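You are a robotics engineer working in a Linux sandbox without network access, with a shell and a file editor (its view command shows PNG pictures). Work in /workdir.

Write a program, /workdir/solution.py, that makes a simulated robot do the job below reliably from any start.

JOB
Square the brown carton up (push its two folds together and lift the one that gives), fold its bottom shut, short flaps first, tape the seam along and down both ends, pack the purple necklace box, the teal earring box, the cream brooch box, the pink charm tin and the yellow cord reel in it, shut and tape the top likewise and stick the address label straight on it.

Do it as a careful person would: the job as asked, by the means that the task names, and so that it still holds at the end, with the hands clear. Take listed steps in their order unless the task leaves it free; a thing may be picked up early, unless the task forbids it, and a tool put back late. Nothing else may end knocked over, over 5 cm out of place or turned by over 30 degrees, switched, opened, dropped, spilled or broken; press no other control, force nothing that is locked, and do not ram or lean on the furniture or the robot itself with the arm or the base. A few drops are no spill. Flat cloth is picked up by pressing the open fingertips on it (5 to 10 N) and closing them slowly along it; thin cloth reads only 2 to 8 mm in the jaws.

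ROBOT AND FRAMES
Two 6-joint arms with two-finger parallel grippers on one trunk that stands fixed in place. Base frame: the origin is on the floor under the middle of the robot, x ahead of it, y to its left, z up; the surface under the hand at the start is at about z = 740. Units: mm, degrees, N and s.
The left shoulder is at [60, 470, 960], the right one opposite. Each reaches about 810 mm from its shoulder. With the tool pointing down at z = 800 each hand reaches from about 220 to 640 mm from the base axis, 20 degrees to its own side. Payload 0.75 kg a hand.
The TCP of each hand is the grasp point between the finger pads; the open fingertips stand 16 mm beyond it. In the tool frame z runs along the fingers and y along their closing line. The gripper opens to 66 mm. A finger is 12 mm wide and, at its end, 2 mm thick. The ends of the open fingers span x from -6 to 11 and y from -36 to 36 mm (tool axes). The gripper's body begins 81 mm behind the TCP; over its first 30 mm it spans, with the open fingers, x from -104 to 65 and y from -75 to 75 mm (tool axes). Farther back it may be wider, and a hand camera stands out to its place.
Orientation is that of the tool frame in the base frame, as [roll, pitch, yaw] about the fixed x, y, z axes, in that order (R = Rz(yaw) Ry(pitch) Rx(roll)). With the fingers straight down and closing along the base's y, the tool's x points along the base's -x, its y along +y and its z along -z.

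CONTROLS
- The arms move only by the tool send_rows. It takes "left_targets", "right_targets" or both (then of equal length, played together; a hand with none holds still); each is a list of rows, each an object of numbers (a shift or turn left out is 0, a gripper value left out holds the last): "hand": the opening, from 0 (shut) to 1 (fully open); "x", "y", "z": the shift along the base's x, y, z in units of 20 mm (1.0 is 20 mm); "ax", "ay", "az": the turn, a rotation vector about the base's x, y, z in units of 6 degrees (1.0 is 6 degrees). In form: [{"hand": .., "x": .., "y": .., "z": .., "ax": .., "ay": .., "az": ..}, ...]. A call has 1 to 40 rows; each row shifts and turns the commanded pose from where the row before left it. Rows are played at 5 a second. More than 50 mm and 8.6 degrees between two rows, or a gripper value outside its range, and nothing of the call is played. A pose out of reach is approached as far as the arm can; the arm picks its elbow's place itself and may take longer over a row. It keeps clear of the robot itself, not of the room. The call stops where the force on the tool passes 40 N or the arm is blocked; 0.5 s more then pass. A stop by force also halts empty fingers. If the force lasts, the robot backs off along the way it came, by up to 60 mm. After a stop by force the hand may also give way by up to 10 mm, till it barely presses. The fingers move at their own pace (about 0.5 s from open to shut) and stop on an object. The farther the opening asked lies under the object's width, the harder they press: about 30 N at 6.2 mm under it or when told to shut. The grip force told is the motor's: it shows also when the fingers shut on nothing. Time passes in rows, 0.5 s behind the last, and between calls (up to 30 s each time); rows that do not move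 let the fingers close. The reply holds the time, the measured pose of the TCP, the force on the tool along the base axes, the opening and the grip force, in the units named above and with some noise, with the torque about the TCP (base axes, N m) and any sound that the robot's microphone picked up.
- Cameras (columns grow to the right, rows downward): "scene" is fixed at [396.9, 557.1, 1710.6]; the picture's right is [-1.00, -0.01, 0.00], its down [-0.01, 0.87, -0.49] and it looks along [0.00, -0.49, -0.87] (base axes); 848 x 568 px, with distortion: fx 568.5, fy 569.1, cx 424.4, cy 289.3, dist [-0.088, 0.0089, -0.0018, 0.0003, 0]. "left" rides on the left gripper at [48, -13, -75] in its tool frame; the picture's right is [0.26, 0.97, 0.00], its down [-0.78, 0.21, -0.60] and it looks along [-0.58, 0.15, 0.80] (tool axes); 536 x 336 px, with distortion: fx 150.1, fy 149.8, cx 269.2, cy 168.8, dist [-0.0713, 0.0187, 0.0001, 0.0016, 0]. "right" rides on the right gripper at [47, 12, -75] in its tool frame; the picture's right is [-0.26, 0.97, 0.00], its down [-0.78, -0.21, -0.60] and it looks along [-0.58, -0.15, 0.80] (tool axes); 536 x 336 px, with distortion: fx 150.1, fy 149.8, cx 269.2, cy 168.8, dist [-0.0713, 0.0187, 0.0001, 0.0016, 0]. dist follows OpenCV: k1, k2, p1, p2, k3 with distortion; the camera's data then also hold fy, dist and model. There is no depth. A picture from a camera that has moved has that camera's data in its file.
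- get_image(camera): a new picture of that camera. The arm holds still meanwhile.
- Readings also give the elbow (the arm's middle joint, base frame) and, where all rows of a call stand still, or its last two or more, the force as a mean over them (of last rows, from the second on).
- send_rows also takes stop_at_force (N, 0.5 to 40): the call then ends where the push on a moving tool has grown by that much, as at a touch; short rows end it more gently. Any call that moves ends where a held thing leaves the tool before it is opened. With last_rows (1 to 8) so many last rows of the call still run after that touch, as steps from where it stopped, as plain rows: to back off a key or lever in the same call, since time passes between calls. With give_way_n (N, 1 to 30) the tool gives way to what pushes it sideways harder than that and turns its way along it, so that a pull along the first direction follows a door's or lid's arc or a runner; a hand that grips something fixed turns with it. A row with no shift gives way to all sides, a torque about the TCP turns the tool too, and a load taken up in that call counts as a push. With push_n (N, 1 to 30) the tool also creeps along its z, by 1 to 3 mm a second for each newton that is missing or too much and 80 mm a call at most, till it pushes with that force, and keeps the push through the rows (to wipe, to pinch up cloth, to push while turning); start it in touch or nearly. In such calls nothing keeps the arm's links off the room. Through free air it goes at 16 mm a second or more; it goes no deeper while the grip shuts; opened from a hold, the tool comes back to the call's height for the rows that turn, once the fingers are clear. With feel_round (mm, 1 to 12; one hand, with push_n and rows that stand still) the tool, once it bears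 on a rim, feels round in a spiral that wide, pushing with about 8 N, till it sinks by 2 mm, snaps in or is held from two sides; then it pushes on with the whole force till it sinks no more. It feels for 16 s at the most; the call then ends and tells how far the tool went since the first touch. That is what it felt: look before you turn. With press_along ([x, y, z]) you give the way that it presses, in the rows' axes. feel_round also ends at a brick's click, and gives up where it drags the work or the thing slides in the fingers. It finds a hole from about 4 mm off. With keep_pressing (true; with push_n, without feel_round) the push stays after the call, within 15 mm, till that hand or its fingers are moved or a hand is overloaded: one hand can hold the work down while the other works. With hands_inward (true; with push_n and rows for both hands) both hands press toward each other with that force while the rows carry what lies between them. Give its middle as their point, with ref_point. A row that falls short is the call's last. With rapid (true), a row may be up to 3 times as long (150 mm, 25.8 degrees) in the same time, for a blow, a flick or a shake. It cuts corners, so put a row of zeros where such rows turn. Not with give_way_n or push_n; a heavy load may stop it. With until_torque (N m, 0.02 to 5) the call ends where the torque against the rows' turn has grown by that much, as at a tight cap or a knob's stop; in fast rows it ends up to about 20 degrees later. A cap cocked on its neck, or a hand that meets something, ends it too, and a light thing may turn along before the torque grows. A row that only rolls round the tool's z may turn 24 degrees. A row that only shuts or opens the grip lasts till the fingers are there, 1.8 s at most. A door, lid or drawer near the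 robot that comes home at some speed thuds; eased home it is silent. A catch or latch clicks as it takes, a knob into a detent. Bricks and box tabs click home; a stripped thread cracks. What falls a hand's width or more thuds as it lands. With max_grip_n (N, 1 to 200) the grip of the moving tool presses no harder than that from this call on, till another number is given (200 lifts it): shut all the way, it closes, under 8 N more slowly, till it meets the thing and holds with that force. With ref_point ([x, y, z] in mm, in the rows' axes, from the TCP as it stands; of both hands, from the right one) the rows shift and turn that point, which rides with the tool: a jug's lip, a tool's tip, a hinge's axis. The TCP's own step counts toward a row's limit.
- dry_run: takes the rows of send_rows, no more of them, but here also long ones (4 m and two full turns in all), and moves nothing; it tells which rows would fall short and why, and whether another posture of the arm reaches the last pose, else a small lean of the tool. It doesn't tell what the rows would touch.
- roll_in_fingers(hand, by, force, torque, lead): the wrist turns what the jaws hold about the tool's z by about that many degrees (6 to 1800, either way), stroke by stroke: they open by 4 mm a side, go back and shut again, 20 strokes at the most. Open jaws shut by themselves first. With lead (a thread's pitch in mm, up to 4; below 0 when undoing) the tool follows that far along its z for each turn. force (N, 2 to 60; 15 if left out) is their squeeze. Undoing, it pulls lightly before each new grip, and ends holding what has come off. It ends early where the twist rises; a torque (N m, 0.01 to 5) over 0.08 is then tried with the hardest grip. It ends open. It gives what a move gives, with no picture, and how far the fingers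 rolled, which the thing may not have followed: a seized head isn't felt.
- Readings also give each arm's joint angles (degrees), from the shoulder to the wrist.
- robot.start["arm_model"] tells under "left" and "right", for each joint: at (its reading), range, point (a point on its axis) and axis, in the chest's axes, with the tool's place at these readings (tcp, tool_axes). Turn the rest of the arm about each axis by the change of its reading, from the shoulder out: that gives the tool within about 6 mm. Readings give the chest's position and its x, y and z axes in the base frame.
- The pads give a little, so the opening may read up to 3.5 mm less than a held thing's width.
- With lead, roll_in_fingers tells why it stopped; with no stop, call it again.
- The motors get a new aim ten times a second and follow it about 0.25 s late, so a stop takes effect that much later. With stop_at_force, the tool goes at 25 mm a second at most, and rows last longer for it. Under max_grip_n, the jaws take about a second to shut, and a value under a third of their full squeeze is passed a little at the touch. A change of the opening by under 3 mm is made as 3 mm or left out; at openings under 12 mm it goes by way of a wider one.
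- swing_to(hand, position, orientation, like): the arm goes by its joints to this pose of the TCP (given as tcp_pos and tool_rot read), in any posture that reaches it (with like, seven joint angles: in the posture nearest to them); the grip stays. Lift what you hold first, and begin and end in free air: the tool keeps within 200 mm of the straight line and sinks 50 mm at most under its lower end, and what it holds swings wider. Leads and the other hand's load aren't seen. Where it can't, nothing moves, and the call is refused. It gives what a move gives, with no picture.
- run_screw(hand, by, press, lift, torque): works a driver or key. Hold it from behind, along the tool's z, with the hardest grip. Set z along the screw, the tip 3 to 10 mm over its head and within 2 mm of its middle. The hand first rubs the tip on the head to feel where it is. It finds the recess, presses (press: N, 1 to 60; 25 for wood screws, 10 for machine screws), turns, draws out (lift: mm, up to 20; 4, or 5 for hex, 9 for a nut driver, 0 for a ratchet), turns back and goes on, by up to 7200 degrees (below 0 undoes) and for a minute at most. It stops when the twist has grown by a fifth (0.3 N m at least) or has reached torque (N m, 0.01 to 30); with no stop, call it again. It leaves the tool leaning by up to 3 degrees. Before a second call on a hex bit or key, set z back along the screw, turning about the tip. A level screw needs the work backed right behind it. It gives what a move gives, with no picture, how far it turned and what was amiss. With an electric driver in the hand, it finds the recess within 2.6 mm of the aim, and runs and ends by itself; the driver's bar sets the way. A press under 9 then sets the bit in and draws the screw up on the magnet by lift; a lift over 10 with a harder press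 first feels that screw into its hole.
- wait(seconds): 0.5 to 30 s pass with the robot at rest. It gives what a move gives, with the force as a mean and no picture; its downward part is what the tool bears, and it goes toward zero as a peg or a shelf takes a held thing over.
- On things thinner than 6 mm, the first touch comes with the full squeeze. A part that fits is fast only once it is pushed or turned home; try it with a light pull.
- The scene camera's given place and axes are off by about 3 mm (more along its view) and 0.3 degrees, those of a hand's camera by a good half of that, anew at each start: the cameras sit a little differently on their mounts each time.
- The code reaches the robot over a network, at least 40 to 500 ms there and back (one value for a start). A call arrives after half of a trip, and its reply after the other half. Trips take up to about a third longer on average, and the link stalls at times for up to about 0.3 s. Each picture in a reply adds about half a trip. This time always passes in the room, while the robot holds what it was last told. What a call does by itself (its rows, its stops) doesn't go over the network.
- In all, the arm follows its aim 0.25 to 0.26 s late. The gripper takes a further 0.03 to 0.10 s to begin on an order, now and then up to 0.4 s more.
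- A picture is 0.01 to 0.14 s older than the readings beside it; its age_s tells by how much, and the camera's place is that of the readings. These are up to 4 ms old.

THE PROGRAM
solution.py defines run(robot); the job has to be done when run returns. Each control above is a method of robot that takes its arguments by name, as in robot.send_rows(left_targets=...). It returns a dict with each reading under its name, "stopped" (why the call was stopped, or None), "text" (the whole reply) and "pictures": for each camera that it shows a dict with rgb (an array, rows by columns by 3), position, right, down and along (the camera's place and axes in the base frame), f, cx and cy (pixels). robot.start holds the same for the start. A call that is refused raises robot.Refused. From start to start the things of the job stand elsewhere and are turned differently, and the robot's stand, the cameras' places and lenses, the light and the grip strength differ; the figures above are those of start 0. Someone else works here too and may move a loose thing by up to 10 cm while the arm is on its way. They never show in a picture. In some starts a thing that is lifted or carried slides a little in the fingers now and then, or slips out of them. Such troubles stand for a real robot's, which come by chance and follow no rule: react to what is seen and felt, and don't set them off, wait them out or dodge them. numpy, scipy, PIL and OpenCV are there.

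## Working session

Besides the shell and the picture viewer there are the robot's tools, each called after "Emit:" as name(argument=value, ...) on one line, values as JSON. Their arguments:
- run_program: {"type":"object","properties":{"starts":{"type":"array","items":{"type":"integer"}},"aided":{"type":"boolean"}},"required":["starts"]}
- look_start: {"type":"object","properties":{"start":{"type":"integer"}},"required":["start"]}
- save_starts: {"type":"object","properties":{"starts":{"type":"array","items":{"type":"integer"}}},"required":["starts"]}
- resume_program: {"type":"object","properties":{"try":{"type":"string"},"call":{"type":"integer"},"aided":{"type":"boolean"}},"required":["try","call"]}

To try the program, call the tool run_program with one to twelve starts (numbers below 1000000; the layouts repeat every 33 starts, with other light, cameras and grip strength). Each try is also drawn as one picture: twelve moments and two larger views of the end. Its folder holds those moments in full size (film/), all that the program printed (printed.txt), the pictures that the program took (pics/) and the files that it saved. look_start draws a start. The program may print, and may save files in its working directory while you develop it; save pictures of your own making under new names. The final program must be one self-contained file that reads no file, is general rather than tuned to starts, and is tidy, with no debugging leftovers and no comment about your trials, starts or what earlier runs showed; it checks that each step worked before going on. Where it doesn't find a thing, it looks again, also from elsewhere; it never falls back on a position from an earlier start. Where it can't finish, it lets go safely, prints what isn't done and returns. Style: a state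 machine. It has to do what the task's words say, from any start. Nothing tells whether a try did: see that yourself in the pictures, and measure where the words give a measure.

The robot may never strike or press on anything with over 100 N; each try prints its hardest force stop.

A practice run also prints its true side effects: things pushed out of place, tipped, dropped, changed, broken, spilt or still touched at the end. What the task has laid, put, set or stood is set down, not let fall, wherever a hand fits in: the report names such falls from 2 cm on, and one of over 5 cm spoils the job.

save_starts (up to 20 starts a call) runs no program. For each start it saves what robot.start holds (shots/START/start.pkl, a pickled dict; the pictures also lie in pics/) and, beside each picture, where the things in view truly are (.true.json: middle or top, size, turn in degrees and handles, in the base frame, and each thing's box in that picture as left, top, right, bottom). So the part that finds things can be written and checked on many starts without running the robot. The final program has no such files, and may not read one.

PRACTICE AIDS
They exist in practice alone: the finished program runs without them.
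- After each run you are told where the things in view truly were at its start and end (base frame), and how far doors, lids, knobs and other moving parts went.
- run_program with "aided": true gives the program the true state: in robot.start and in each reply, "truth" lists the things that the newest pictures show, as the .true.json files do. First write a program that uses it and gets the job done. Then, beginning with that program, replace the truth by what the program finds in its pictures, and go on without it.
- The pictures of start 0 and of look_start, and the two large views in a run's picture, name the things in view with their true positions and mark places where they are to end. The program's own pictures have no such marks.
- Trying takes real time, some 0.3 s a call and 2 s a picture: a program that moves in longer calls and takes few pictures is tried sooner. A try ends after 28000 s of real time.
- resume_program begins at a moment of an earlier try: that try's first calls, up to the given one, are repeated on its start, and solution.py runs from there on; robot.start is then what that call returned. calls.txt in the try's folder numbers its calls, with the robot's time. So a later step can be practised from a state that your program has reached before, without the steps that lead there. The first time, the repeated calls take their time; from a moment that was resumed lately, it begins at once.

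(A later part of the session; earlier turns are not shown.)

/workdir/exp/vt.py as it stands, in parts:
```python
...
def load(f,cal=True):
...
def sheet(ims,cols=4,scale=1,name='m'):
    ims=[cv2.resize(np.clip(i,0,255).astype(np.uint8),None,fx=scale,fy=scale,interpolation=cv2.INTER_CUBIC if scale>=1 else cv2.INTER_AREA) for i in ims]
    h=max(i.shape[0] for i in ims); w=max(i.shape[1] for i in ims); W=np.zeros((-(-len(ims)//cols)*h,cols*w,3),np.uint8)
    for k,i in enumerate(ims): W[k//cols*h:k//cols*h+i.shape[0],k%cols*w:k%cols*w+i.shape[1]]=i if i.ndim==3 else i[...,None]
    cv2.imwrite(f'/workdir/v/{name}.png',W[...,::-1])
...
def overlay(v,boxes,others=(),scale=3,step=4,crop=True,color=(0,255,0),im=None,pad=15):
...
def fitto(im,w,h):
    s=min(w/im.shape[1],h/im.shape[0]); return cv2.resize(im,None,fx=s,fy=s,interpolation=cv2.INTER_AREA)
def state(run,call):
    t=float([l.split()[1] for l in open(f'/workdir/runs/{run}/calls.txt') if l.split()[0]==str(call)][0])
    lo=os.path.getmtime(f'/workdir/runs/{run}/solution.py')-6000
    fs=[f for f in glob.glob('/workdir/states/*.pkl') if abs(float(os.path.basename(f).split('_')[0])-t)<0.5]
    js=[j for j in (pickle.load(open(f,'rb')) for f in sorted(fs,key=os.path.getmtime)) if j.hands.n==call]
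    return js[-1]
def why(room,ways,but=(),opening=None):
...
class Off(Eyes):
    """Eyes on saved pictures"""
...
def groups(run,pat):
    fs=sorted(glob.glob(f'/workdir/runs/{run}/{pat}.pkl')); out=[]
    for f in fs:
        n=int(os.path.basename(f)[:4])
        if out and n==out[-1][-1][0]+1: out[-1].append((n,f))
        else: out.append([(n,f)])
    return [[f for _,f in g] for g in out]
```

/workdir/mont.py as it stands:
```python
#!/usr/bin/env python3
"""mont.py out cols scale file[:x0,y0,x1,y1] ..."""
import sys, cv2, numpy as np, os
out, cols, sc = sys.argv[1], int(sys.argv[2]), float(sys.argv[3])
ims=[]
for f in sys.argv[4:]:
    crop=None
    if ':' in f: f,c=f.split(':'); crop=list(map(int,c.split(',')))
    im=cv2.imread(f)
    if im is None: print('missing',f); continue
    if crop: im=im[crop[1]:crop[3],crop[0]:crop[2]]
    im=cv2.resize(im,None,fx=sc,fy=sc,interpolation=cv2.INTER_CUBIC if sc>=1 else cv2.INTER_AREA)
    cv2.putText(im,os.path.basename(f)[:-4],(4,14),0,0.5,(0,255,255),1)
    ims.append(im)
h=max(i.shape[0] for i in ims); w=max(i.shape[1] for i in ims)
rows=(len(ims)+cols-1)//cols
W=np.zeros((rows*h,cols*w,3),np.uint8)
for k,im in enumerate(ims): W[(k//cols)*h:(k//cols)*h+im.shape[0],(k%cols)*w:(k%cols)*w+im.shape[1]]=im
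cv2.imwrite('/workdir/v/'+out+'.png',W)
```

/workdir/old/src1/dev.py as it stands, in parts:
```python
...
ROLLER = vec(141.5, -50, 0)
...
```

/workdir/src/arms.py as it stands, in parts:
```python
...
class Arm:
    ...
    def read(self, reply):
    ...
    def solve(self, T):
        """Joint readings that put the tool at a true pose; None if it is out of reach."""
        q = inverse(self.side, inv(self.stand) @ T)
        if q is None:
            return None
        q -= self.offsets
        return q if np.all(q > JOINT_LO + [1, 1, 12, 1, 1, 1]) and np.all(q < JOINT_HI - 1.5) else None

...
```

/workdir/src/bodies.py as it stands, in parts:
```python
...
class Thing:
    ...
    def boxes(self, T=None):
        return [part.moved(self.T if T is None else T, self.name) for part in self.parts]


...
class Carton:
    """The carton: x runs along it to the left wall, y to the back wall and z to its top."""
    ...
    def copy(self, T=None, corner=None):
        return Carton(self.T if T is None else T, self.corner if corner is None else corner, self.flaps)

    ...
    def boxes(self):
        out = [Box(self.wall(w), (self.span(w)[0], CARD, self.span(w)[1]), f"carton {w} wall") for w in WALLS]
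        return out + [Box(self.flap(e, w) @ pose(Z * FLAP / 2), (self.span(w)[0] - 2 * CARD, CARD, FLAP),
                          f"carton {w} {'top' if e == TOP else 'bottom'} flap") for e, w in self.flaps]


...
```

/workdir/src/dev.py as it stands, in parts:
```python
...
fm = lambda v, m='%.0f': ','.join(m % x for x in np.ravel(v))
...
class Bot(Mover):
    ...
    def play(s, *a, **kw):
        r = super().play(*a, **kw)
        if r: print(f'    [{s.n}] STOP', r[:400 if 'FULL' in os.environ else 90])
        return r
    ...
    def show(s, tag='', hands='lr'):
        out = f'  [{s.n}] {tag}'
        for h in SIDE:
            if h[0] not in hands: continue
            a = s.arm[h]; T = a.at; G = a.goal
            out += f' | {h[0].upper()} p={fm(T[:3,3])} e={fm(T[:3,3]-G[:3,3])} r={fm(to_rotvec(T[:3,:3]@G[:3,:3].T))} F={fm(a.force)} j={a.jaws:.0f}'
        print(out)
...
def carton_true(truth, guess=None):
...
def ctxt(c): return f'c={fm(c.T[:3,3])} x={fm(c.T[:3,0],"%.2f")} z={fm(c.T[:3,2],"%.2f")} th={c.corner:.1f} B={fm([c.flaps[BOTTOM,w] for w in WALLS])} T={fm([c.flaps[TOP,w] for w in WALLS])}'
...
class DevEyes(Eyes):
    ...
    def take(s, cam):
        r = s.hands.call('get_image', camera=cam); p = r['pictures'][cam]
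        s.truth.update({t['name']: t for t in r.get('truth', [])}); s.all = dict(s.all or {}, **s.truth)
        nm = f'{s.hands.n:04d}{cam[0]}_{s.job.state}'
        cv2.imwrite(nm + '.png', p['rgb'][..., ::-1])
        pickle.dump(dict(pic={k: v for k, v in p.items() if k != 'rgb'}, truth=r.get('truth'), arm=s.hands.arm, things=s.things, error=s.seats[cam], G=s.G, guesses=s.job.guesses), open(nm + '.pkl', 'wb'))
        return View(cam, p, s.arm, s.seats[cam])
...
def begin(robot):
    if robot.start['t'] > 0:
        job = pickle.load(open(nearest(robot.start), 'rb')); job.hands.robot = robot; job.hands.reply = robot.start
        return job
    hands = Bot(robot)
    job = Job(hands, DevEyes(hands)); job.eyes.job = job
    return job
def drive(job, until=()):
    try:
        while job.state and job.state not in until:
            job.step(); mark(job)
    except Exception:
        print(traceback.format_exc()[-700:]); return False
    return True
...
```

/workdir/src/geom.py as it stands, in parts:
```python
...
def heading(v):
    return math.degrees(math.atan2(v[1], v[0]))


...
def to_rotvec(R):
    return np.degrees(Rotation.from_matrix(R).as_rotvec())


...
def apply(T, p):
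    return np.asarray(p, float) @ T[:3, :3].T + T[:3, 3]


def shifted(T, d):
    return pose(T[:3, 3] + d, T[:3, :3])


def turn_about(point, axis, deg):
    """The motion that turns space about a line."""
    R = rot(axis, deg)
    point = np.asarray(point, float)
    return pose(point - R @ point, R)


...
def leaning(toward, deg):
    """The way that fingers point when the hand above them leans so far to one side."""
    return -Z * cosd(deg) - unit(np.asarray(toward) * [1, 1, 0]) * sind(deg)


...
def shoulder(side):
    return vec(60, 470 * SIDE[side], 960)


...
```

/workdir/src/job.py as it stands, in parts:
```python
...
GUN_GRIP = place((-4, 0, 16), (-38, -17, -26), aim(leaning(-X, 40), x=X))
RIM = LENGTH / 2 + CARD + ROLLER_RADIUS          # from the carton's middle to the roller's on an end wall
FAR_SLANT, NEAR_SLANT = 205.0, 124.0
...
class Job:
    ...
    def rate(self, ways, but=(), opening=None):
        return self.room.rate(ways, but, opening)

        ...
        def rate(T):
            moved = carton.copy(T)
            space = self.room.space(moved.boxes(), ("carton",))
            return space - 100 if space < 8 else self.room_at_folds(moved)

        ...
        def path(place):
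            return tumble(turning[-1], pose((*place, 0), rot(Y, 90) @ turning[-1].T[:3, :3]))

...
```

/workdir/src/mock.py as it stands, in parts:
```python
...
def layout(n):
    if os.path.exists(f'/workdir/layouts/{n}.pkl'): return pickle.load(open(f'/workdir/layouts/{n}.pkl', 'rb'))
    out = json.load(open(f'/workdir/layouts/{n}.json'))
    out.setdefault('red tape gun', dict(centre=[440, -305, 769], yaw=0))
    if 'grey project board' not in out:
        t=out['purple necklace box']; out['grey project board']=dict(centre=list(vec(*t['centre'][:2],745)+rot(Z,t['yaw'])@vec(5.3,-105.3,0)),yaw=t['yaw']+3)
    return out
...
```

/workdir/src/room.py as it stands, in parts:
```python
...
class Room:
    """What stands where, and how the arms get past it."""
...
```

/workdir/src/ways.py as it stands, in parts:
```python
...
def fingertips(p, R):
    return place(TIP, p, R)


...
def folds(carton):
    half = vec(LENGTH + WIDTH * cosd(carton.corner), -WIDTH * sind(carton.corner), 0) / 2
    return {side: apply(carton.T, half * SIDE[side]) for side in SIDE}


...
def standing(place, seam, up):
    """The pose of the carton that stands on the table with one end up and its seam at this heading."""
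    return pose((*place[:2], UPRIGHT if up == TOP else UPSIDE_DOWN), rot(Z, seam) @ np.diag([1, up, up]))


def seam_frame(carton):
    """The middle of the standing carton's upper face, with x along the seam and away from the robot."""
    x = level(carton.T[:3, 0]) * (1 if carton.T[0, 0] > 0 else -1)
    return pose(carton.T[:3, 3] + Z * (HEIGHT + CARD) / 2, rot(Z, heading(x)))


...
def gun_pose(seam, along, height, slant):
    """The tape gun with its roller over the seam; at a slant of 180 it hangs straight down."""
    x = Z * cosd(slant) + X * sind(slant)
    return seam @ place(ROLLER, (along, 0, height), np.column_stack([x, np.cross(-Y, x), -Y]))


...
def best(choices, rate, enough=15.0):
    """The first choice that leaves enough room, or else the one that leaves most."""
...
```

View /workdir/v/m.png

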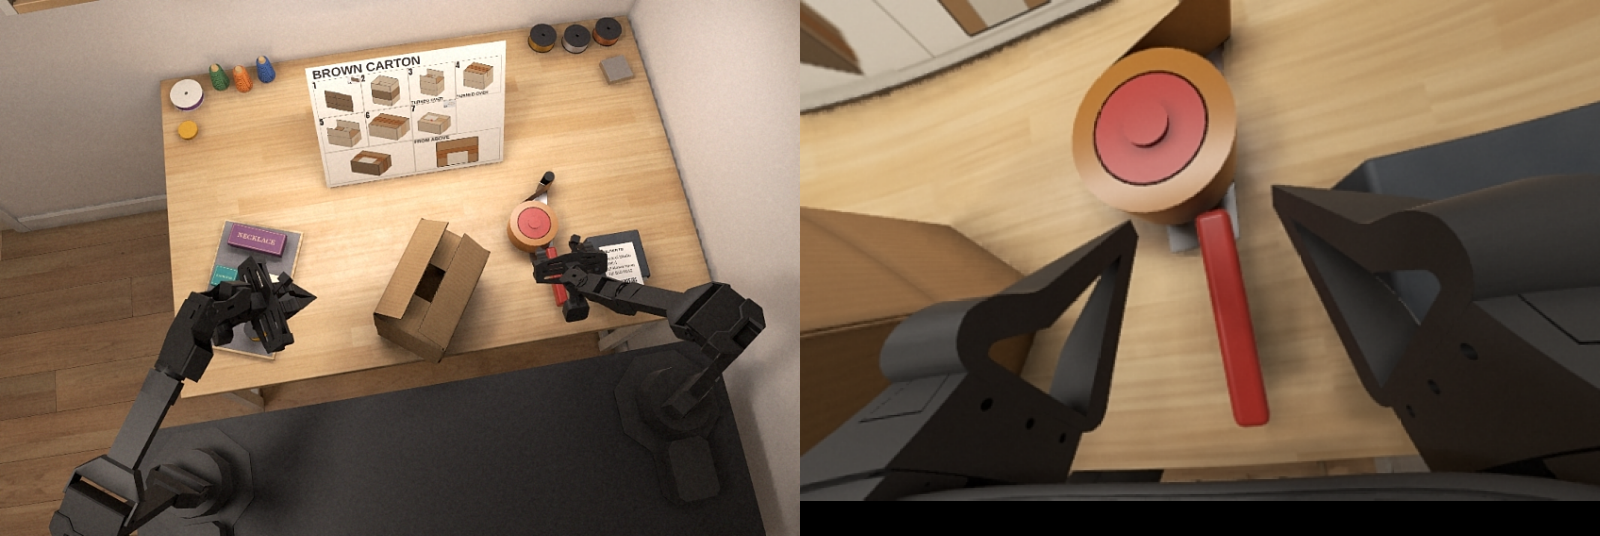

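```bash
cd /workdir/exp; cat > m2.py <<'E'
from vt import *
import re
out=[]
for d in sorted(glob.glob('/workdir/runs/09[23]_start*')):
    run=os.path.basename(d)
    for g in groups(run,'0*tape_near_end'):
        D=pickle.load(open(g[-1],'rb')); a=D['arm']['right']; c=D['things']['carton']; seam=seam_frame(c); room=Room(D['arm']); room.things=D['things']
        h=GUN_GRIP@a.hold
        def r(al,hh,sl):
            T=gun_pose(seam,al,hh,sl)@inv(a.hold); w=apply(inv(a.stand)@T,-Z*200); q=a.solve(T)
            return '%.0f'%np.linalg.norm(w-shoulder('right'))+(' -' if q is None else ' q=%s'%fm(q))
        print(run[:3]+run[9:],os.path.basename(g[0])[:4],fm(seam[:3,3]),'%.0f'%heading(seam[:3,0]),'hold',fm(to_rotvec(h[:3,:3])),fm(apply(h,ROLLER)-ROLLER),'| near',r(-RIM-5,8,NEAR_SLANT),'| far',r(RIM+25,-38,FAR_SLANT))
        out.append((a.hold,a.offsets,a.stand,D['arm']['left'].offsets))
pickle.dump(out,open('holds.pkl','wb'))
print(JOINT_LO,JOINT_HI)
E
python3 m2.py
```

```text
0920 0275 371,-37,919 -33 hold 0,4,1 2,2,-14 | near 569 q=99,40,51,-69,82,22 | far 569 q=17,38,52,45,72,-40
0920 0759 364,-40,844 -32 hold 0,9,1 -0,3,-29 | near 554 q=100,43,59,-69,81,31 | far 558 q=18,42,57,44,70,-47
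0922 0307 373,-41,919 -37 hold 1,1,2 5,5,-6 | near 577 q=97,43,47,-68,82,27 | far 544 q=14,31,64,50,66,-38
0923 0417 367,-42,919 -34 hold 1,4,1 2,3,-12 | near 571 q=99,41,51,-68,82,24 | far 556 q=16,34,58,47,69,-40
0923 0822 371,-29,844 -36 hold 0,8,1 -2,3,-25 | near 588 q=98,54,40,-66,85,26 | far 540 q=18,38,65,47,62,-45
0925 0244 368,-41,919 -35 hold -1,4,1 7,5,-9 | near 579 q=98,44,46,-65,83,25 | far 556 q=15,34,58,50,67,-36
0932 0264 373,-38,919 -36 hold 0,3,1 9,5,-10 | near 584 q=97,45,43,-67,84,25 | far 555 q=15,33,59,48,68,-35
0932 0688 369,-30,844 -37 hold 0,9,-0 1,1,-29 | near 594 q=97,57,34,-67,89,27 | far 538 q=17,36,67,45,63,-41
0934 0310 370,-37,919 -35 hold 1,14,1 -2,5,-57 | near 612 - | far 586 q=16,41,42,40,82,-26
0936 0262 372,-38,919 -35 hold 1,8,-0 5,2,-27 | near 598 q=99,51,31,-67,90,17 | far 570 q=17,37,51,41,73,-32
0936 0660 371,-31,844 -35 hold 1,5,1 1,3,-19 | near 570 q=99,48,51,-69,80,34 | far 536 q=17,37,67,49,60,-46
0937 0265 373,-39,919 -36 hold 0,10,1 5,3,-35 | near 602 q=97,53,25,-62,92,13 | far 576 q=15,39,47,44,75,-33
0937 0749 371,-30,844 -35 hold 0,8,1 5,2,-27 | near 582 q=97,52,43,-64,83,28 | far 551 q=16,40,60,49,63,-43
0938 0239 372,-42,919 -35 hold 1,9,-1 1,1,-32 | near 591 q=98,48,37,-64,92,15 | far 564 q=15,35,54,45,75,-39
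0938 0675 372,-31,844 -36 hold -0,2,-3 -3,-5,-6 | near 561 q=98,48,56,-72,80,32 | far 515 q=17,33,75,55,54,-57
0939 0260 367,-39,919 -35 hold -1,6,1 6,2,-20 | near 593 q=99,49,35,-66,88,20 | far 561 q=16,34,56,45,69,-34
0939 0693 370,-31,844 -36 hold 1,6,1 1,3,-20 | near 577 q=98,50,47,-67,81,31 | far 534 q=17,37,68,51,59,-46
[-175. -104.    2. -175. -105. -175.] [175.  70. 178. 175. 126. 175.]
```

```bash
cd /workdir; grep -h "roll ((-125.0, -6" runs/09[23]_*/log.txt | awk '{printf "%s/%s ", $(NF-2), $NF}'; echo; grep -h "roll ((-125.0, -46" runs/09[23]_*/log.txt | awk '{printf "%s/%s ", $(NF-2), $NF}'; echo;  grep -h "roll ((125.0, -38" runs/09[23]_*/log.txt | awk '{printf "%s/%s ", $(NF-2), $NF}'; echo; grep -h "roll ((125.0, -10" runs/09[23]_*/log.txt | awk '{printf "%s/%s ", $(NF-2), $NF}'; echo; sed -n 95,174p src/geom.py
```

```text
1/32.1 1/30.0 1/32.0 1/32.9 1/36.2 1/27.6 1/36.8 1/25.7 1/32.9 1/32.9 1/35.0 1/36.3 1/31.0 1/24.9 1/16.9 
0/29.7 3/9.2 2/10.1 2/8.7 2/8.3 1/8.9 2/9.5 2/6.2 3/10.8 2/27.8 2/9.3 2/11.2 0/31.4 2/8.9 3/10.9 
1/29.4 2/30.8 1/30.1 1/13.9 2/30.1 1/32.9 1/28.7 2/23.5 1/33.3 1/29.7 2/27.2 1/22.8 2/31.0 1/17.7 2/26.1 1/30.5 2/27.3 
1/12.8 1/15.6 0/15.5 1/15.8 1/16.8 0/16.9 1/14.7 1/16.3 1/28.7 1/15.3 1/15.6 1/29.2 1/14.7 1/15.2 1/14.7 1/14.0 1/15.0 
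    return pose(np.asarray(p, float) - R @ np.asarray(local, float), R)


def gap(A, B):
    """Distance and angle between two poses."""
    return np.linalg.norm(B[:3, 3] - A[:3, 3]), np.linalg.norm(to_rotvec(B[:3, :3] @ A[:3, :3].T))


def blend(A, B, s):
    R = from_rotvec(s * to_rotvec(B[:3, :3] @ A[:3, :3].T)) @ A[:3, :3]
    return pose(A[:3, 3] + s * (B[:3, 3] - A[:3, 3]), R)


# ---------------------------------------------------------------- arm kinematics

SIDE = {"left": 1.0, "right": -1.0}
JOINT_LO = vec(-175, -104, 2, -175, -105, -175)
JOINT_HI = vec(175, 70, 178, 175, 126, 175)
UPPER, FORE, HAND = math.hypot(60, 300), 300.0, 200.0
UPPER_LEAN = math.degrees(math.atan2(60, 300))
TOOL_AT_ZERO = np.array([[0, 0, 1], [0, 1, 0], [-1, 0, 0]], float)


def shoulder(side):
    return vec(60, 470 * SIDE[side], 960)


def turns(axis, deg):
    """Rotation matrices about x, y or z (0, 1, 2) for an array of angles."""
    a = np.radians(deg)
    i, j = (axis + 1) % 3, (axis + 2) % 3
    R = np.zeros(np.shape(a) + (3, 3))
    R[..., axis, axis] = 1
    R[..., i, i] = R[..., j, j] = np.cos(a)
    R[..., j, i] = np.sin(a)
    R[..., i, j] = -R[..., j, i]
    return R


def forward(side, q):
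    """Tool pose, elbow and wrist for six joint angles, or for many rows of them."""
    m = -SIDE[side]
    R = turns(2, m * q[..., 0]) @ turns(1, q[..., 1])
    elbow = shoulder(side) + R @ vec(60, 0, 300)
    R = R @ turns(1, q[..., 2] - 90)
    wrist = elbow + FORE * R[..., 0]
    R = R @ turns(0, m * q[..., 3]) @ turns(1, q[..., 4]) @ turns(0, m * q[..., 5])
    T = np.zeros(q.shape[:-1] + (4, 4))
    T[..., :3, :3], T[..., :3, 3], T[..., 3, 3] = R @ TOOL_AT_ZERO, wrist + HAND * R[..., 0], 1
    return T, elbow, wrist


def inverse(side, T):
    """Joint angles for a tool pose, with the elbow up and the wrist bent forward; None if out of reach."""
    m = -SIDE[side]
    w = T[:3, 3] - HAND * T[:3, 2] - shoulder(side)
    d = np.linalg.norm(w)
    if not 60 < d < UPPER + FORE:
        return None
    yaw = heading(w)
    lift = math.degrees(math.acos((UPPER ** 2 + d * d - FORE ** 2) / (2 * UPPER * d)))
    inner = math.degrees(math.acos((UPPER ** 2 + FORE ** 2 - d * d) / (2 * UPPER * FORE)))
    q1 = 90 - math.degrees(math.asin(w[2] / d)) - lift - UPPER_LEAN
    q2 = 180 - inner + UPPER_LEAN
    M = (rot(Z, yaw) @ rot(Y, q1 + q2 - 90)).T @ T[:3, :3] @ TOOL_AT_ZERO.T
    b = math.degrees(math.acos(np.clip(M[0, 0], -1, 1)))
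    a = math.degrees(math.atan2(M[1, 0], -M[2, 0]))
    c = math.degrees(math.atan2(M[0, 1], M[0, 2]))
    return vec(m * yaw, q1, q2, m * a, b, m * c)


def jacobian(side, q):
    """Tool twist (mm, degrees) for one degree of each joint."""
    m = -SIDE[side]
    T, elbow, wrist = forward(side, q)
    pitch = rot(Z, m * q[0]) @ Y
    fore = unit(wrist - elbow)
    axes = [m * Z, pitch, pitch, m * fore, rot(fore, m * q[3]) @ pitch, m * T[:3, 2]]
    points = [shoulder(side), shoulder(side), elbow, wrist, wrist, wrist]
    return np.array([np.r_[np.radians(np.cross(a, T[:3, 3] - p)), a] for a, p in zip(axes, points)]).T
```

```bash
cd /workdir/exp; cat > m3.py <<'E'
from vt import *
import job as J
H=pickle.load(open('holds.pkl','rb'))
j=state('093_start4',307); a=j.arm['right']; room=j.room
for s in SIDE: j.arm[s].offsets=np.zeros(6); j.arm[s].stand=np.eye(4)
def ev(W,S,up,droop,cant=0):
    c=Carton(standing(W,S,up),90); 
    for w in WALLS: c.flaps[up,w]=90
    if up==TOP:
        for w in WALLS: c.flaps[BOTTOM,w]=90
    room.things['carton']=c; seam=seam_frame(c)
    a.hold=inv(GUN_GRIP)@turn_about(vec(-45,-17,-10),Y,droop)
    g=lambda *p: gun_pose(seam,*p)@inv(a.hold)
    far=[g(RIM+30,40,190),g(RIM+25,-38,FAR_SLANT),g(RIM,2,FAR_SLANT),g(104,11,172),g(22,11,163)]
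    near=[g(22,11,163),g(-40,11,156),g(-100,11,150),g(-100,15,138),g(-RIM-5,8,NEAR_SLANT),g(-RIM,-46,NEAR_SLANT),g(-RIM-25,-25,132),g(-RIM-30,20,142)]
    L1=[seam@fingertips((-60,0,0),aim(leaning(-X,l),x=X)) for l in (25,30,35)]; L2=seam@fingertips((0,56,0),aim(leaning(Y,35),x=-Y))
    L1=best(L1,lambda T: room.rate({'left':[shifted(T,Z*85),T]},('carton',),OPEN),4)[0]
    f=lambda d:{k:v for k,v in d.items() if k.startswith('reach') or v[0]<12}
    return f(why(room,{'right':far,'left':[L1]*len(far)},('carton',))), f(why(room,{'right':near,'left':[L2]*len(near)},('carton',)))
for W,S in eval(sys.argv[1]):
    for up in (BOTTOM,TOP):
        for dr in (2,11): print(W,S,up,dr,*ev(W,S,up,dr))
E
python3 m3.py "[((368,-40),-35),((368,-65),-35),((368,-65),-28),((385,-70),-28),((360,-80),-25)]"
```

```text
(368, -40) -35 -1 2 {} {'arms': (11, 1)}
(368, -40) -35 -1 11 {'ease r': (2, 0)} {'ease r': (-4, 4), 'arms': (11, 1)}
(368, -40) -35 1 2 {} {'arms': (11, 1)}
(368, -40) -35 1 11 {} {'ease r': (5, 4), 'arms': (11, 1)}
(368, -65) -35 -1 2 {} {'ease l': (4, 0), 'arms': (11, 1)}
(368, -65) -35 -1 11 {'ease r': (6, 0)} {'ease r': (8, 4), 'ease l': (4, 0), 'arms': (11, 1)}
(368, -65) -35 1 2 {} {'ease l': (11, 0), 'arms': (11, 1)}
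(368, -65) -35 1 11 {} {'ease l': (11, 0), 'arms': (11, 1)}
(368, -65) -28 -1 2 {'ease r': (6, 0)} {'arms': (11, 1)}
(368, -65) -28 -1 11 {'ease r': (-8, 0)} {'arms': (11, 1)}
(368, -65) -28 1 2 {} {'arms': (11, 1)}
(368, -65) -28 1 11 {'ease r': (5, 1)} {'arms': (11, 1)}
(385, -70) -28 -1 2 {'ease r': (0, 0)} {'ease l': (7, 0), 'arms': (11, 1)}
(385, -70) -28 -1 11 {'reach right': [0, 1, 2]} {'ease l': (7, 0), 'arms': (11, 1)}
(385, -70) -28 1 2 {'ease r': (11, 1)} {'arms': (11, 1)}
(385, -70) -28 1 11 {'ease r': (-2, 1)} {'arms': (11, 1)}
(360, -80) -25 -1 2 {'ease r': (6, 0)} {'arms': (11, 1)}
(360, -80) -25 -1 11 {'reach right': [0]} {'arms': (11, 1)}
(360, -80) -25 1 2 {} {'arms': (11, 1)}
(360, -80) -25 1 11 {'ease r': (3, 1)} {'arms': (11, 1)}
```

```bash
cd /workdir; sed -n 1,26p runs/093_start11/log.txt | cut -c1-170; cd exp; cat > m4.py <<'E'
from vt import *
run=sys.argv[1]; ims=[]
for g in groups(run,'0*'):
    if int(os.path.basename(g[-1])[:4]) not in eval(sys.argv[2]): continue
    vs=[load(f) for f in g]; o=Off(vs); c=o.things['carton']
    t=carton_true(o.truth,c.copy(inv(o.G)@c.T)); print(vs[-1].name,ctxt(t))
    ims+=[fitto(overlay(v,c.boxes(),scale=2,step=8,pad=40),520,360) for v in vs]
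sheet(ims,3)
E
python3 m4.py 093_start11 "[85,86,87,103]"
```

```text
    [43] easel 792.8,171.9 1.86 0.13
    [43] stand -0.5,0.1,-0.5
grip [17.7, 20.4]
G 3.1,3.1,-0.2 errors 1,-0 -1,0 0,0 -0,1 -1,1 -1,-1 1,-1 0,-0
    [48] c=427,-18,747 yaw=93 th=3 fl=0,0,0,0 off=3/0 0.23 
[49] t=112 make_room
    [49] room 2.2 14.1 420.0,0.0 90.0
    [49] ((7, 0), (7, 0)) 22.6
    [54] c=430,-13,746 yaw=93 th=2 fl=0,0,0,0 off=6/0 0.22 ERR 1,5,-1 0 th -0 fl -0,-0,-0,0
    [65] c=423,-2,746 yaw=89 th=2 fl=0,0,0,0 off=4/1 0.22 
[66] t=131 make_room
[67] t=131 square
    [79] {l:425.4,192.5,744.5 r:421.6,-193.1,746.0} [20, 7]
    [80] {l:425.4,192.4,744.5 r:420.3,-189.3,746.3} [20, 11]
    [81] {l:425.5,192.5,744.5 r:421.1,-186.8,743.8} [20, 17]
    [82] {l:425.5,192.4,744.5 r:420.7,-182.7,743.9} [21, 14]
    [83] {l:427.1,190.6,744.5 r:418.3,-178.8,743.9} [20, 14]
    [86] pinched {l:743.8 r:743.2} {l:419.3,190.3,744.4 r:410.6,-178.3,758.3} [22, 20]
    [103] CARTON NOT SEEN
    [108] CARTON NOT SEEN
    [113] CARTON NOT SEEN
    [117] no carton
check: the carton is not to be seen
[118] t=291 recover
    [129] CARTON NOT SEEN
    [134] CARTON NOT SEEN
0103r_check c=329,-69,866 x=0.64,0.77,0.00 z=-0.00,-0.00,1.00 th=40.9 B=0,-0,0,0 T=0,0,0,0
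```

View /workdir/v/m.png

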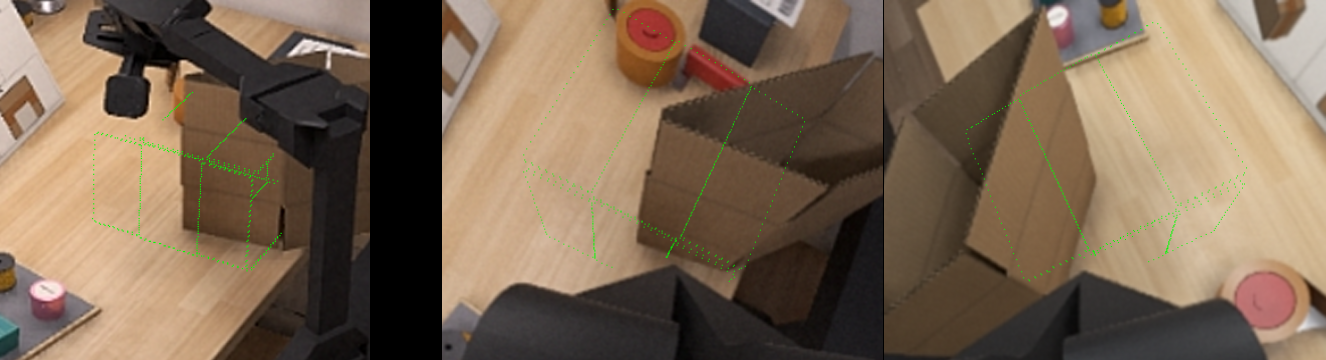

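```bash
cd /workdir; cat >> src/dev.py <<'E'
def trace(job, cams=('scene',), what='carton'):
    """prints the truth after every move"""
    hands = job.hands; play = Bot.play
    def traced(s, *a, **k):
        r = play(s, *a, **k); e = job.eyes; e.truth = {}
        for cam in cams: e.take(cam)
        if what == 'carton' and any(k.startswith('brown') for k in e.truth):
            trace.c = carton_true(e.truth, getattr(trace, 'c', job.carton)); c = trace.c.copy(e.G @ trace.c.T)
            print('   ', s.n, ctxt(c)[:-24], 'tips', *(fm(apply(inv(c.T), apply(s.arm[h].at, EDGE)) - apply(inv(c.T), folds(c)[h])) for h in SIDE))
        elif what in e.truth: t = e.truth[what]; print('   ', s.n, t['centre'], t.get('yaw'), t.get('tilt'), t.get('foot_top_z')); s.show()
        return r
    Bot.play = traced
E
sed -n 84,102p runs/093_start11/calls.txt | tr '\n' ';'; python3 -c "
import json; d=json.load(open('runs/093_start11/layout.json')); print({k:v['centre'] for k,v in d.items() if 'carton' not in k})"
cat > solution.py <<'E'
import sys; sys.path[:0]=['/workdir/src','/workdir/exp']
from dev import *
def run(robot):
    j=begin(robot); trace(j); drive(j,('stand_up','recover'))
E
```

```text
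84 151.3 s send_rows;85 152.9 s send_rows;86 154.5 s send_rows;87 156.0 s send_rows;88 157.3 s send_rows;89 158.6 s send_rows;90 159.8 s send_rows;91 161.3 s send_rows;92 163.0 s send_rows;93 164.6 s send_rows;94 170.5 s send_rows;95 176.1 s send_rows;96 182.6 s send_rows;97 184.4 s send_rows;98 188.0 s send_rows;99 190.3 s send_rows;100 191.4 s wait;101 191.5 s get_image;102 191.7 s get_image;{'purple necklace box': [616.0, 483.0, 765.0], 'teal earring box': [549.0, 395.0, 767.0], 'cream brooch box': [640.0, 375.0, 766.0], 'pink charm tin': [528.0, 297.0, 768.0], 'yellow cord reel': [620.0, 277.0, 769.0], 'address label': [454.0, -429.0, 815.0], 'red tape gun': [553.0, -277.0, 769.0], 'grey project board': [594.0, 380.0, 745.0], 'label feeder': [480.0, -428.0, 777.0]}
```

Emit:
resume_program(try="093_start11", call=67, aided=true)

```text
start 11: the program ran to its end; ended at 200 s after 63 calls; force stops 0; side effects: none; picture: runs/094_start11/film.png
truly, at the start (base frame, mm): brown carton middle [421.0, 55.0, 742.0], turned -86.0 degrees; purple necklace box middle [616.0, 483.0, 765.0], turned -15.0 degrees; brown carton inside top [377.0, 52.0, 818.0], turned -86.0 degrees; teal earring box middle [549.0, 395.0, 767.0], turned -15.0 degrees; cream brooch box middle [640.0, 375.0, 766.0], turned -15.0 degrees; pink charm tin middle [528.0, 297.0, 768.0], turned -12.0 degrees; yellow cord reel middle [620.0, 277.0, 769.0], turned -12.0 degrees; address label middle [454.0, -429.0, 815.0], turned -89.0 degrees; brown carton back bottom flap middle [342.0, -101.0, 751.0], turned to 0.1 degrees (shut 90.0, open 0.0); brown carton front bottom flap middle [332.0, 49.0, 742.0], turned to 0.1 degrees (shut 90.0, open 0.0); brown carton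 left bottom flap middle [334.0, 84.0, 748.0], turned to 0.1 degrees (shut 90.0, open 0.0); brown carton back wall middle [431.0, -95.0, 751.0], turned to 178.0 degrees (shut 90.0, open 0.0); brown carton left wall middle [419.0, 90.0, 748.0], turned to 2.0 degrees (shut 90.0, open 0.0); brown carton back top flap middle [520.0, -89.0, 751.0], turned to 0.1 degrees (shut 90.0, open 0.0); brown carton front top flap middle [510.0, 61.0, 742.0], turned to 0.1 degrees (shut 90.0, open 0.0); brown carton left top flap middle [503.0, 96.0, 748.0], turned to 0.1 degrees (shut 90.0, open 0.0)
truly, at the end (base frame, mm): brown carton middle [464.0, -40.0, 742.0], turned -90.0 degrees; purple necklace box middle [616.0, 483.0, 765.0], turned -15.0 degrees; brown carton inside top [420.0, -40.0, 818.0], turned -90.0 degrees; teal earring box middle [549.0, 395.0, 767.0], turned -15.0 degrees; cream brooch box middle [640.0, 375.0, 766.0], turned -15.0 degrees; pink charm tin middle [528.0, 297.0, 768.0], turned -12.0 degrees; yellow cord reel middle [620.0, 277.0, 769.0], turned -12.0 degrees; address label middle [454.0, -429.0, 815.0], turned -89.0 degrees; brown carton left bottom flap middle [379.0, 69.0, 819.0], turned to 0.1 degrees (shut 90.0, open 0.0); brown carton back wall middle [464.0, -45.0, 895.0], turned to 91.9 degrees (shut 90.0, open 0.0); brown carton back bottom flap middle [376.0, -45.0, 895.0], turned to 0.1 degrees (shut 90.0, open 0.0); brown carton left wall middle [464.0, 69.0, 819.0], turned to 88.1 degrees (shut 90.0, open 0.0); brown carton right bottom flap middle [380.0, -155.0, 818.0], turned to -0.0 degrees (shut 90.0, open 0.0); brown carton right wall middle [465.0, -155.0, 819.0], turned to 88.1 degrees (shut 90.0, open 0.0); brown carton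 left top flap middle [549.0, 69.0, 819.0], turned to -0.1 degrees (shut 90.0, open 0.0); brown carton back top flap middle [553.0, -45.0, 895.0], turned to 0.1 degrees (shut 90.0, open 0.0)
truly, parts that move: brown carton back bottom flap turns from 90 (shut) to 0 (open) degrees: 0.1 at the start, 0.1 to 0.1 on the way, 0.1 at the end; brown carton front bottom flap turns from 90 (shut) to 0 (open) degrees: 0.1 at the start, 0.1 to 0.1 on the way, 0.1 at the end; brown carton left bottom flap turns from 90 (shut) to 0 (open) degrees: 0.1 at the start, 0.1 to 0.1 on the way, 0.1 at the end; brown carton back wall turns from 90 (shut) to 0 (open) degrees: 178 at the start, 45 to 178 on the way, 91.9 at the end; brown carton left wall turns from 90 (shut) to 0 (open) degrees: 2 at the start, 2 to 135 on the way, 88.1 at the end; brown carton back top flap turns from 90 (shut) to 0 (open) degrees: 0.1 at the start, 0.1 to 0.1 on the way, 0.1 at the end; brown carton front top flap turns from 90 (shut) to 0 (open) degrees: 0.1 at the start, 0.1 to 0.8 on the way, 0.7 at the end; brown carton left top flap turns from 90 (shut) to 0 (open) degrees: 0.1 at the start, -0.1 to 0.1 on the way, -0.1 at the end
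,-0.02,-0.00 th= tips 10,2,-2 -10,-3,2
    79 c=421,-2,746 x=0.02,1.00,-0.00 z=1.00,-0.02,-0.00 th= tips 10,1,-1 -10,-5,2
    81 c=421,-2,746 x=0.02,1.00,-0.00 z=1.00,-0.02,-0.00 th= tips 10,0,-0 -10,-6,3
    83 c=421,-2,746 x=0.02,1.00,0.00 z=1.00,-0.02,-0.00 th= tips 10,1,-0 -10,-4,2
    85 c=421,-2,746 x=0.02,1.00,0.00 z=1.00,-0.02,-0.00 th= tips 10,1,-0 -6,-3,3
    [85] {l:425.1,193.0,744.3 r:420.2,-193.1,746.1} [20, 6]
    87 c=421,-2,746 x=0.02,1.00,0.00 z=1.00,-0.02,-0.00 th= tips 10,1,-0 -2,-3,4
    [87] {l:425.1,193.0,744.3 r:421.6,-188.7,745.8} [20, 14]
    89 c=421,-0,746 x=0.01,1.00,0.00 z=1.00,-0.01,-0.00 th= tips 8,1,2 -1,-5,2
    [89] {l:425.1,193.0,744.3 r:421.3,-186.5,743.7} [20, 14]
    91 c=421,4,746 x=0.01,1.00,0.00 z=1.00,-0.01,-0.00 th= tips 4,1,3 -1,-5,1
    [91] {l:425.2,193.0,744.3 r:420.4,-182.4,743.8} [20, 14]
    93 c=420,8,747 x=0.01,1.00,0.00 z=1.00,-0.01,-0.00 th= tips -1,-0,4 -1,-3,1
    [93] {l:425.6,192.0,744.4 r:419.1,-178.1,745.1} [23, 20]
    95 c=420,8,749 x=0.01,1.00,-0.00 z=1.00,-0.01,-0.01 th tips -1,-1,4 -1,-3,-3
    97 c=417,7,751 x=0.01,1.00,0.00 z=1.00,-0.01,-0.01 th tips -1,-1,4 -1,-3,-2
    99 c=413,7,754 x=0.01,1.00,0.01 z=1.00,-0.01,-0.00 th= tips -1,-1,4 -1,-2,-2
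    [99] pinched {l:744.2 r:743.4} {l:418.4,190.7,744.2 r:410.1,-178.2,759.8} [23, 20]
    101 c=408,7,761 x=0.01,1.00,0.06 z=1.00,-0.01,-0.02 th=10 tips -1,-1,4 -1,-2,5
    103 c=410,8,778 x=0.01,0.99,0.14 z=1.00,-0.01,-0.01 th=21 tips -1,-1,4 -1,-2,6
    105 c=411,7,792 x=0.01,0.98,0.21 z=1.00,-0.01,-0.01 th=31 tips -1,-0,4 -1,-2,5
    107 c=412,7,807 x=0.01,0.96,0.28 z=1.00,-0.01,-0.01 th=42 tips -1,-1,4 -1,-2,5
    109 c=413,8,830 x=0.01,0.92,0.39 z=1.00,-0.01,-0.00 th=58 tips -1,-1,3 -2,-1,7
    111 c=415,8,854 x=0.01,0.87,0.50 z=1.00,-0.01,-0.00 th=78 tips -0,-1,4 -2,-2,2
    113 c=415,7,876 x=0.01,0.80,0.61 z=1.00,-0.01,0.00 th=99 tips -1,-2,3 -2,0,2
    116 c=471,-55,892 x=0.00,0.74,0.67 z=1.00,0.00,-0.01 th=135 tips -0,-2,3 -2,2,5
    118 c=467,-31,818 x=0.00,1.00,0.00 z=1.00,-0.00,-0.00 th=95 tips 5,6,3 -3,0,5
    120 c=467,-31,818 x=0.00,1.00,0.00 z=1.00,-0.00,-0.00 th=95 tips 25,5,2 -3,0,5
    122 c=467,-41,818 x=0.00,1.00,0.00 z=1.00,-0.00,-0.00 th=88 tips 26,85,5 -31,-4,4
    124 c=467,-41,819 x=-0.00,1.00,0.00 z=1.00,0.00,0.00 th=88 tips 104,356,-45 -98,210,-43
    [128] c=466,-40,818 yaw=89 th=87 fl=0,0,0,0 off=6/1 0.24 
    130 c=467,-41,819 x=-0.00,1.00,0.00 z=1.00,0.00,0.00 th=88 tips 104,356,-45 -98,210,-43
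[130] t=200 stand_up
```

```bash
cd /workdir; cat > solution.py <<'E'
import sys; sys.path[:0]=['/workdir/src','/workdir/exp']
from vt import *
def run(robot):
    j=state('093_start11',67); j.hands.robot=robot
    for h in SIDE: j.arm[h].read(robot.start)
    e=j.eyes; e.truth={}
    vs=[e.take(c) for c in ('scene','left','right')]
    c=carton_true(e.truth,j.carton); c=c.copy(e.G@c.T); print(ctxt(c),'tips', *(fm(apply(inv(c.T), apply(j.arm[h].at, EDGE)) - apply(inv(c.T), folds(c)[h])) for h in SIDE))
    print(robot.start['text'][-300:])
    sheet([fitto(v.rgb,530,360) for v in vs],3)
E
```

```text
(no output)
```

Emit:
resume_program(try="093_start11", call=93, aided=true)

```text
start 11: the program ran to its end; ended at 165 s after 3 calls; force stops 0; side effects: order carton is still touched; order carton right is still touched; order carton left is still touched; order carton right top is still touched; picture: runs/095_start11/film.png
truly, at the start (base frame, mm): brown carton middle [421.0, 55.0, 742.0], turned -86.0 degrees; purple necklace box middle [616.0, 483.0, 765.0], turned -15.0 degrees; brown carton inside top [377.0, 52.0, 818.0], turned -86.0 degrees; teal earring box middle [549.0, 395.0, 767.0], turned -15.0 degrees; cream brooch box middle [640.0, 375.0, 766.0], turned -15.0 degrees; pink charm tin middle [528.0, 297.0, 768.0], turned -12.0 degrees; yellow cord reel middle [620.0, 277.0, 769.0], turned -12.0 degrees; address label middle [454.0, -429.0, 815.0], turned -89.0 degrees; brown carton back bottom flap middle [342.0, -101.0, 751.0], turned to 0.1 degrees (shut 90.0, open 0.0); brown carton front bottom flap middle [332.0, 49.0, 742.0], turned to 0.1 degrees (shut 90.0, open 0.0); brown carton left bottom flap middle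 [334.0, 84.0, 748.0], turned to 0.1 degrees (shut 90.0, open 0.0); brown carton back wall middle [431.0, -95.0, 751.0], turned to 178.0 degrees (shut 90.0, open 0.0); brown carton left wall middle [419.0, 90.0, 748.0], turned to 2.0 degrees (shut 90.0, open 0.0); brown carton back top flap middle [520.0, -89.0, 751.0], turned to 0.1 degrees (shut 90.0, open 0.0); brown carton front top flap middle [510.0, 61.0, 742.0], turned to 0.1 degrees (shut 90.0, open 0.0); brown carton left top flap middle [503.0, 96.0, 748.0], turned to 0.1 degrees (shut 90.0, open 0.0)
truly, at the end (base frame, mm): brown carton middle [411.0, 19.0, 844.0], turned -90.0 degrees; purple necklace box middle [616.0, 483.0, 765.0], turned -15.0 degrees; teal earring box middle [549.0, 395.0, 767.0], turned -15.0 degrees; cream brooch box middle [640.0, 375.0, 766.0], turned -15.0 degrees; pink charm tin middle [528.0, 297.0, 768.0], turned -12.0 degrees; yellow cord reel middle [620.0, 277.0, 769.0], turned -12.0 degrees; address label middle [454.0, -429.0, 815.0], turned -89.0 degrees; brown carton right wall middle [410.0, -120.0, 885.0], turned to 80.7 degrees (shut 90.0, open 0.0); brown carton left wall middle [412.0, 96.0, 943.0], turned to 80.7 degrees (shut 90.0, open 0.0); brown carton right top flap middle [495.0, -121.0, 884.0], turned to 0.0 degrees (shut 90.0, open 0.0); brown carton right bottom flap middle [325.0, -120.0, 885.0], turned to 0.0 degrees (shut 90.0, open 0.0); brown carton left top flap middle [497.0, 95.0, 943.0], turned to 0.0 degrees (shut 90.0, open 0.0); brown carton left bottom flap middle [327.0, 96.0, 944.0], turned to 0.1 degrees (shut 90.0, open 0.0); brown carton back wall middle [411.0, -44.0, 984.0], turned to 99.3 degrees (shut 90.0, open 0.0); brown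 carton front top flap middle [500.0, 18.0, 844.0], turned to 0.4 degrees (shut 90.0, open 0.0); brown carton front bottom flap middle [322.0, 19.0, 844.0], turned to 0.1 degrees (shut 90.0, open 0.0)
truly, parts that move: brown carton back bottom flap turns from 90 (shut) to 0 (open) degrees: 0.1 at the start, 0.1 to 0.1 on the way, 0.1 at the end; brown carton front bottom flap turns from 90 (shut) to 0 (open) degrees: 0.1 at the start, 0.1 to 0.1 on the way, 0.1 at the end; brown carton left bottom flap turns from 90 (shut) to 0 (open) degrees: 0.1 at the start, 0.1 to 0.1 on the way, 0.1 at the end; brown carton back wall turns from 90 (shut) to 0 (open) degrees: 178 at the start, 98.8 to 178 on the way, 99.3 at the end; brown carton left wall turns from 90 (shut) to 0 (open) degrees: 2 at the start, 2 to 81.2 on the way, 80.7 at the end; brown carton back top flap turns from 90 (shut) to 0 (open) degrees: 0.1 at the start, 0.1 to 0.1 on the way, 0.1 at the end; brown carton front top flap turns from 90 (shut) to 0 (open) degrees: 0.1 at the start, 0.1 to 0.4 on the way, 0.4 at the end; brown carton left top flap turns from 90 (shut) to 0 (open) degrees: 0.1 at the start, 0 to 0.1 on the way, 0 at the end
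c=414,-11,914 x=0.01,0.97,0.26 z=1.00,-0.01,-0.00 th=80.7 B=0,0,0,0 T=0,0,0,0 tips -0,-2,2 8,-87,3
9, 23.3, 0.0, 103.3, 50.4, 45.3, 86.9]
right_elbow: [208.9, -381.1, 1212.1]
left joints allow a turn about the tool's z of: [250.0, -90.0]
right joints allow a turn about the tool's z of: [80.0, -260.0]
chest position: [0.0, 0.1, 960.0]
chest axes: [[1.0, 0.0, 0.0], [0.0, 1.0, 0.0], [0.0, 0.0, 1.0]]
```

View /workdir/v/m.png

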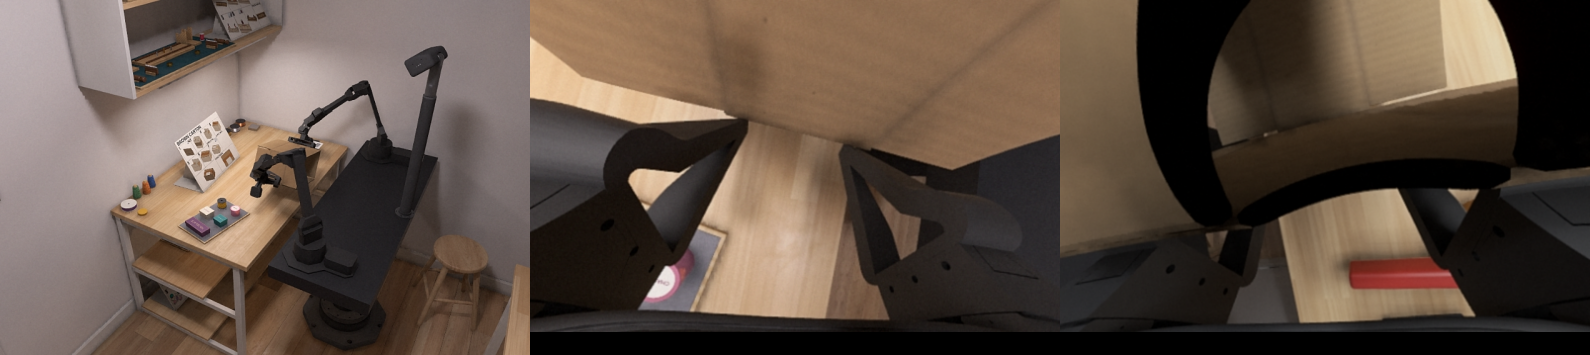

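```bash
cd /workdir; grep -n -A26 -m1 "\] t=.* fetch_label" runs/093_start6/log.txt | cut -c1-150; echo; grep -n -A26 -m1 "\] t=.* fetch_label" runs/093_start8/log.txt | cut -c1-150; grep -h "coloured" runs/09[23]*/log.txt | tr -d '\n'; grep -h "label .*yaw" runs/09[23]*/log.txt
```

```text
114:[693] t=1491 fetch_label
115-    [697] chose 34 6
116-    [707] coloured 0.44
117-fetch_label: the label is still on the feeder
118-[708] t=1517 recover
119-    [719] c=372,-31,792 yaw=-35 th=87 fl=90,92,90,93 off=2/0 0.24 
120-    [724] c=371,-30,792 yaw=-35 th=87 fl=90,92,90,93 off=1/0 0.27 
121-    [724] tape 5.8,5.7,5.6,5.7,5.6,5.7,5.2,5.2,4.9,4.5,4.2
122-[725] t=1543 fetch_label
123-    [729] label ERR -3,0,0 moved 21 0.169
124-    [733] chose 6 6
125-    [742] STOP stopped in row 9 (right hand): the held thing left the tool; the commanded pose is now the
126-fetch_label: stopped in row 9 (right hand): the held thing left the tool; the commanded pose is now the measured one
127-[743] t=1570 recover
128-    [754] c=371,-31,792 yaw=-35 th=88 fl=90,92,90,93 off=1/0 0.23 
129-    [762] c=371,-30,792 yaw=-35 th=87 fl=90,92,90,93 off=1/0 0.27 
130-    [762] tape 5.5,5.6,5.7,5.9,5.7,5.4,5.3,5.2,4.7,4.4,4.1
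131-[763] t=1598 fetch_label
132-    [767] chose 7 6
133-    [771] label ERR -3,3,0 moved 2 0.204
134-    [777] coloured 0.02
135-[778] t=1628 lay_label
136-    [778] 0.0,-26.0 6.0
137-    [779] STOP stopped in row 33 (right hand): the held thing left the tool; the commanded pose is now th
138-    [792] (0, 22, 1) 5.5
139-    [808] c=371,-30,792 yaw=-35 th=87 fl=90,92,90,93 off=0/0 0.27 
140-    [808] label 56,-15 yaw 0.2 0.19 true -25,-173,-104 yaw 12 z 739,741

122:[707] t=1408 fetch_label
123-    [711] chose 0 6
124-    [721] coloured 0.00
125-[722] t=1431 lay_label
126-    [722] 0.0,26.0 9.0
127-    [727] c=390,30,792 yaw=-31 th=87 fl=90,94,90,95 off=64/4 0.19+ 
128-lay_label: the carton has been moved
129-[728] t=1447 recover
130-    [738] c=389,30,792 yaw=-31 th=87 fl=90,94,90,95 off=1/0 0.20+ 
131-[739] t=1465 lay_label
132-    [739] 0.0,26.0 9.0
133-  [755] SHORT | R p=443,10,869 e=4,-1,4 r=1,-0,-1 F=16,7,12 j=2
134-    [755] (0, 22, 1) 28.1
135-    [763] STOP stopped in row 21 (right hand): the force on the tool passed its limit at 40 N (the readin
136-lay_label: stopped in row 21 (right hand): the force on the tool passed its limit at 40 N
137-[764] t=1509 recover
138-    [773] CARTON NOT SEEN
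139-    [780] CARTON NOT SEEN
140-    [785] CARTON NOT SEEN
141-    [790] CARTON NOT SEEN
142-check: the carton is not to be seen
143-[791] t=1558 recover
144-    [802] CARTON NOT SEEN
145-    [807] CARTON NOT SEEN
146-    [812] CARTON NOT SEEN
147-    [817] CARTON NOT SEEN
148-check: the carton is not to be seen
    [707] coloured 0.44    [777] coloured 0.02    [808] coloured 0.00    [796] coloured 0.01    [823] coloured 0.75    [853] coloured 0.66    [721] coloured 0.00    [740] coloured 0.02    [767] coloured 0.77    [797] coloured 0.77    [836] label 6,28 yaw -0.8 0.52 true 6,29,0 yaw -0 z 844,845
    [866] label 6,28 yaw -0.8 0.53 true 6,29,0 yaw -1 z 844,845
    [900] label 4,25 yaw 0.5 0.45 true 3,25,2 yaw 1 z 844,847
    [930] label 4,25 yaw 0.4 0.50 true 4,25,0 yaw 1 z 844,846
    [808] label 56,-15 yaw 0.2 0.19 true -25,-173,-104 yaw 12 z 739,741
    [823] label 1,23 yaw -0.1 0.53 true 1,24,2 yaw -0 z 844,847
    [853] label 1,23 yaw -0.1 0.53 true 1,24,0 yaw 0 z 844,846
    [767] label 6,25 yaw 1.7 0.54 true 5,25,2 yaw 1 z 844,847
    [797] label 6,25 yaw 1.7 0.56 true 5,25,0 yaw 1 z 844,845
```

```bash
cd /workdir; ls runs/093_start6 | grep -E "^0(69|70|72|73|77|78)" | grep png | tr '\n' ' '; ls runs/093_start8 | grep -E "^07[2-4]" | grep png | tr '\n' ' '; sed -n 721,728p runs/093_start8/calls.txt | tr '\n' ';'; python3 mont.py m 3 1 runs/093_start6/0701r*.png runs/093_start6/0707r*.png runs/093_start6/0729r*.png runs/093_start6/0777r*.png runs/093_start8/0721r*.png runs/093_start8/0727r*.png runs/093_start8/0726l*.png runs/093_start8/0738r*.png runs/093_start8/0744r*.png
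```

```text
0690s_check.png 0691l_check.png 0692r_check.png 0696s_fetch_label.png 0697r_fetch_label.png 0700s_fetch_label.png 0701r_fetch_label.png 0707r_fetch_label.png 0722s_check.png 0723l_check.png 0724r_check.png 0728s_fetch_label.png 0729r_fetch_label.png 0732s_fetch_label.png 0733r_fetch_label.png 0736s_fetch_label.png 0737r_fetch_label.png 0770s_fetch_label.png 0771r_fetch_label.png 0777r_fetch_label.png 0783s_lay_label.png 0784l_lay_label.png 0785r_lay_label.png 0721r_fetch_label.png 0725s_lay_label.png 0726l_lay_label.png 0727r_lay_label.png 0736s_recover.png 0737l_recover.png 0738r_recover.png 0742s_lay_label.png 0743l_lay_label.png 0744r_lay_label.png 721 1429.9 s get_image;722 1430.9 s send_rows;723 1438.6 s send_rows;724 1439.7 s wait;725 1439.8 s get_image;726 1440.1 s get_image;727 1440.4 s get_image;728 1446.9 s send_rows;
```

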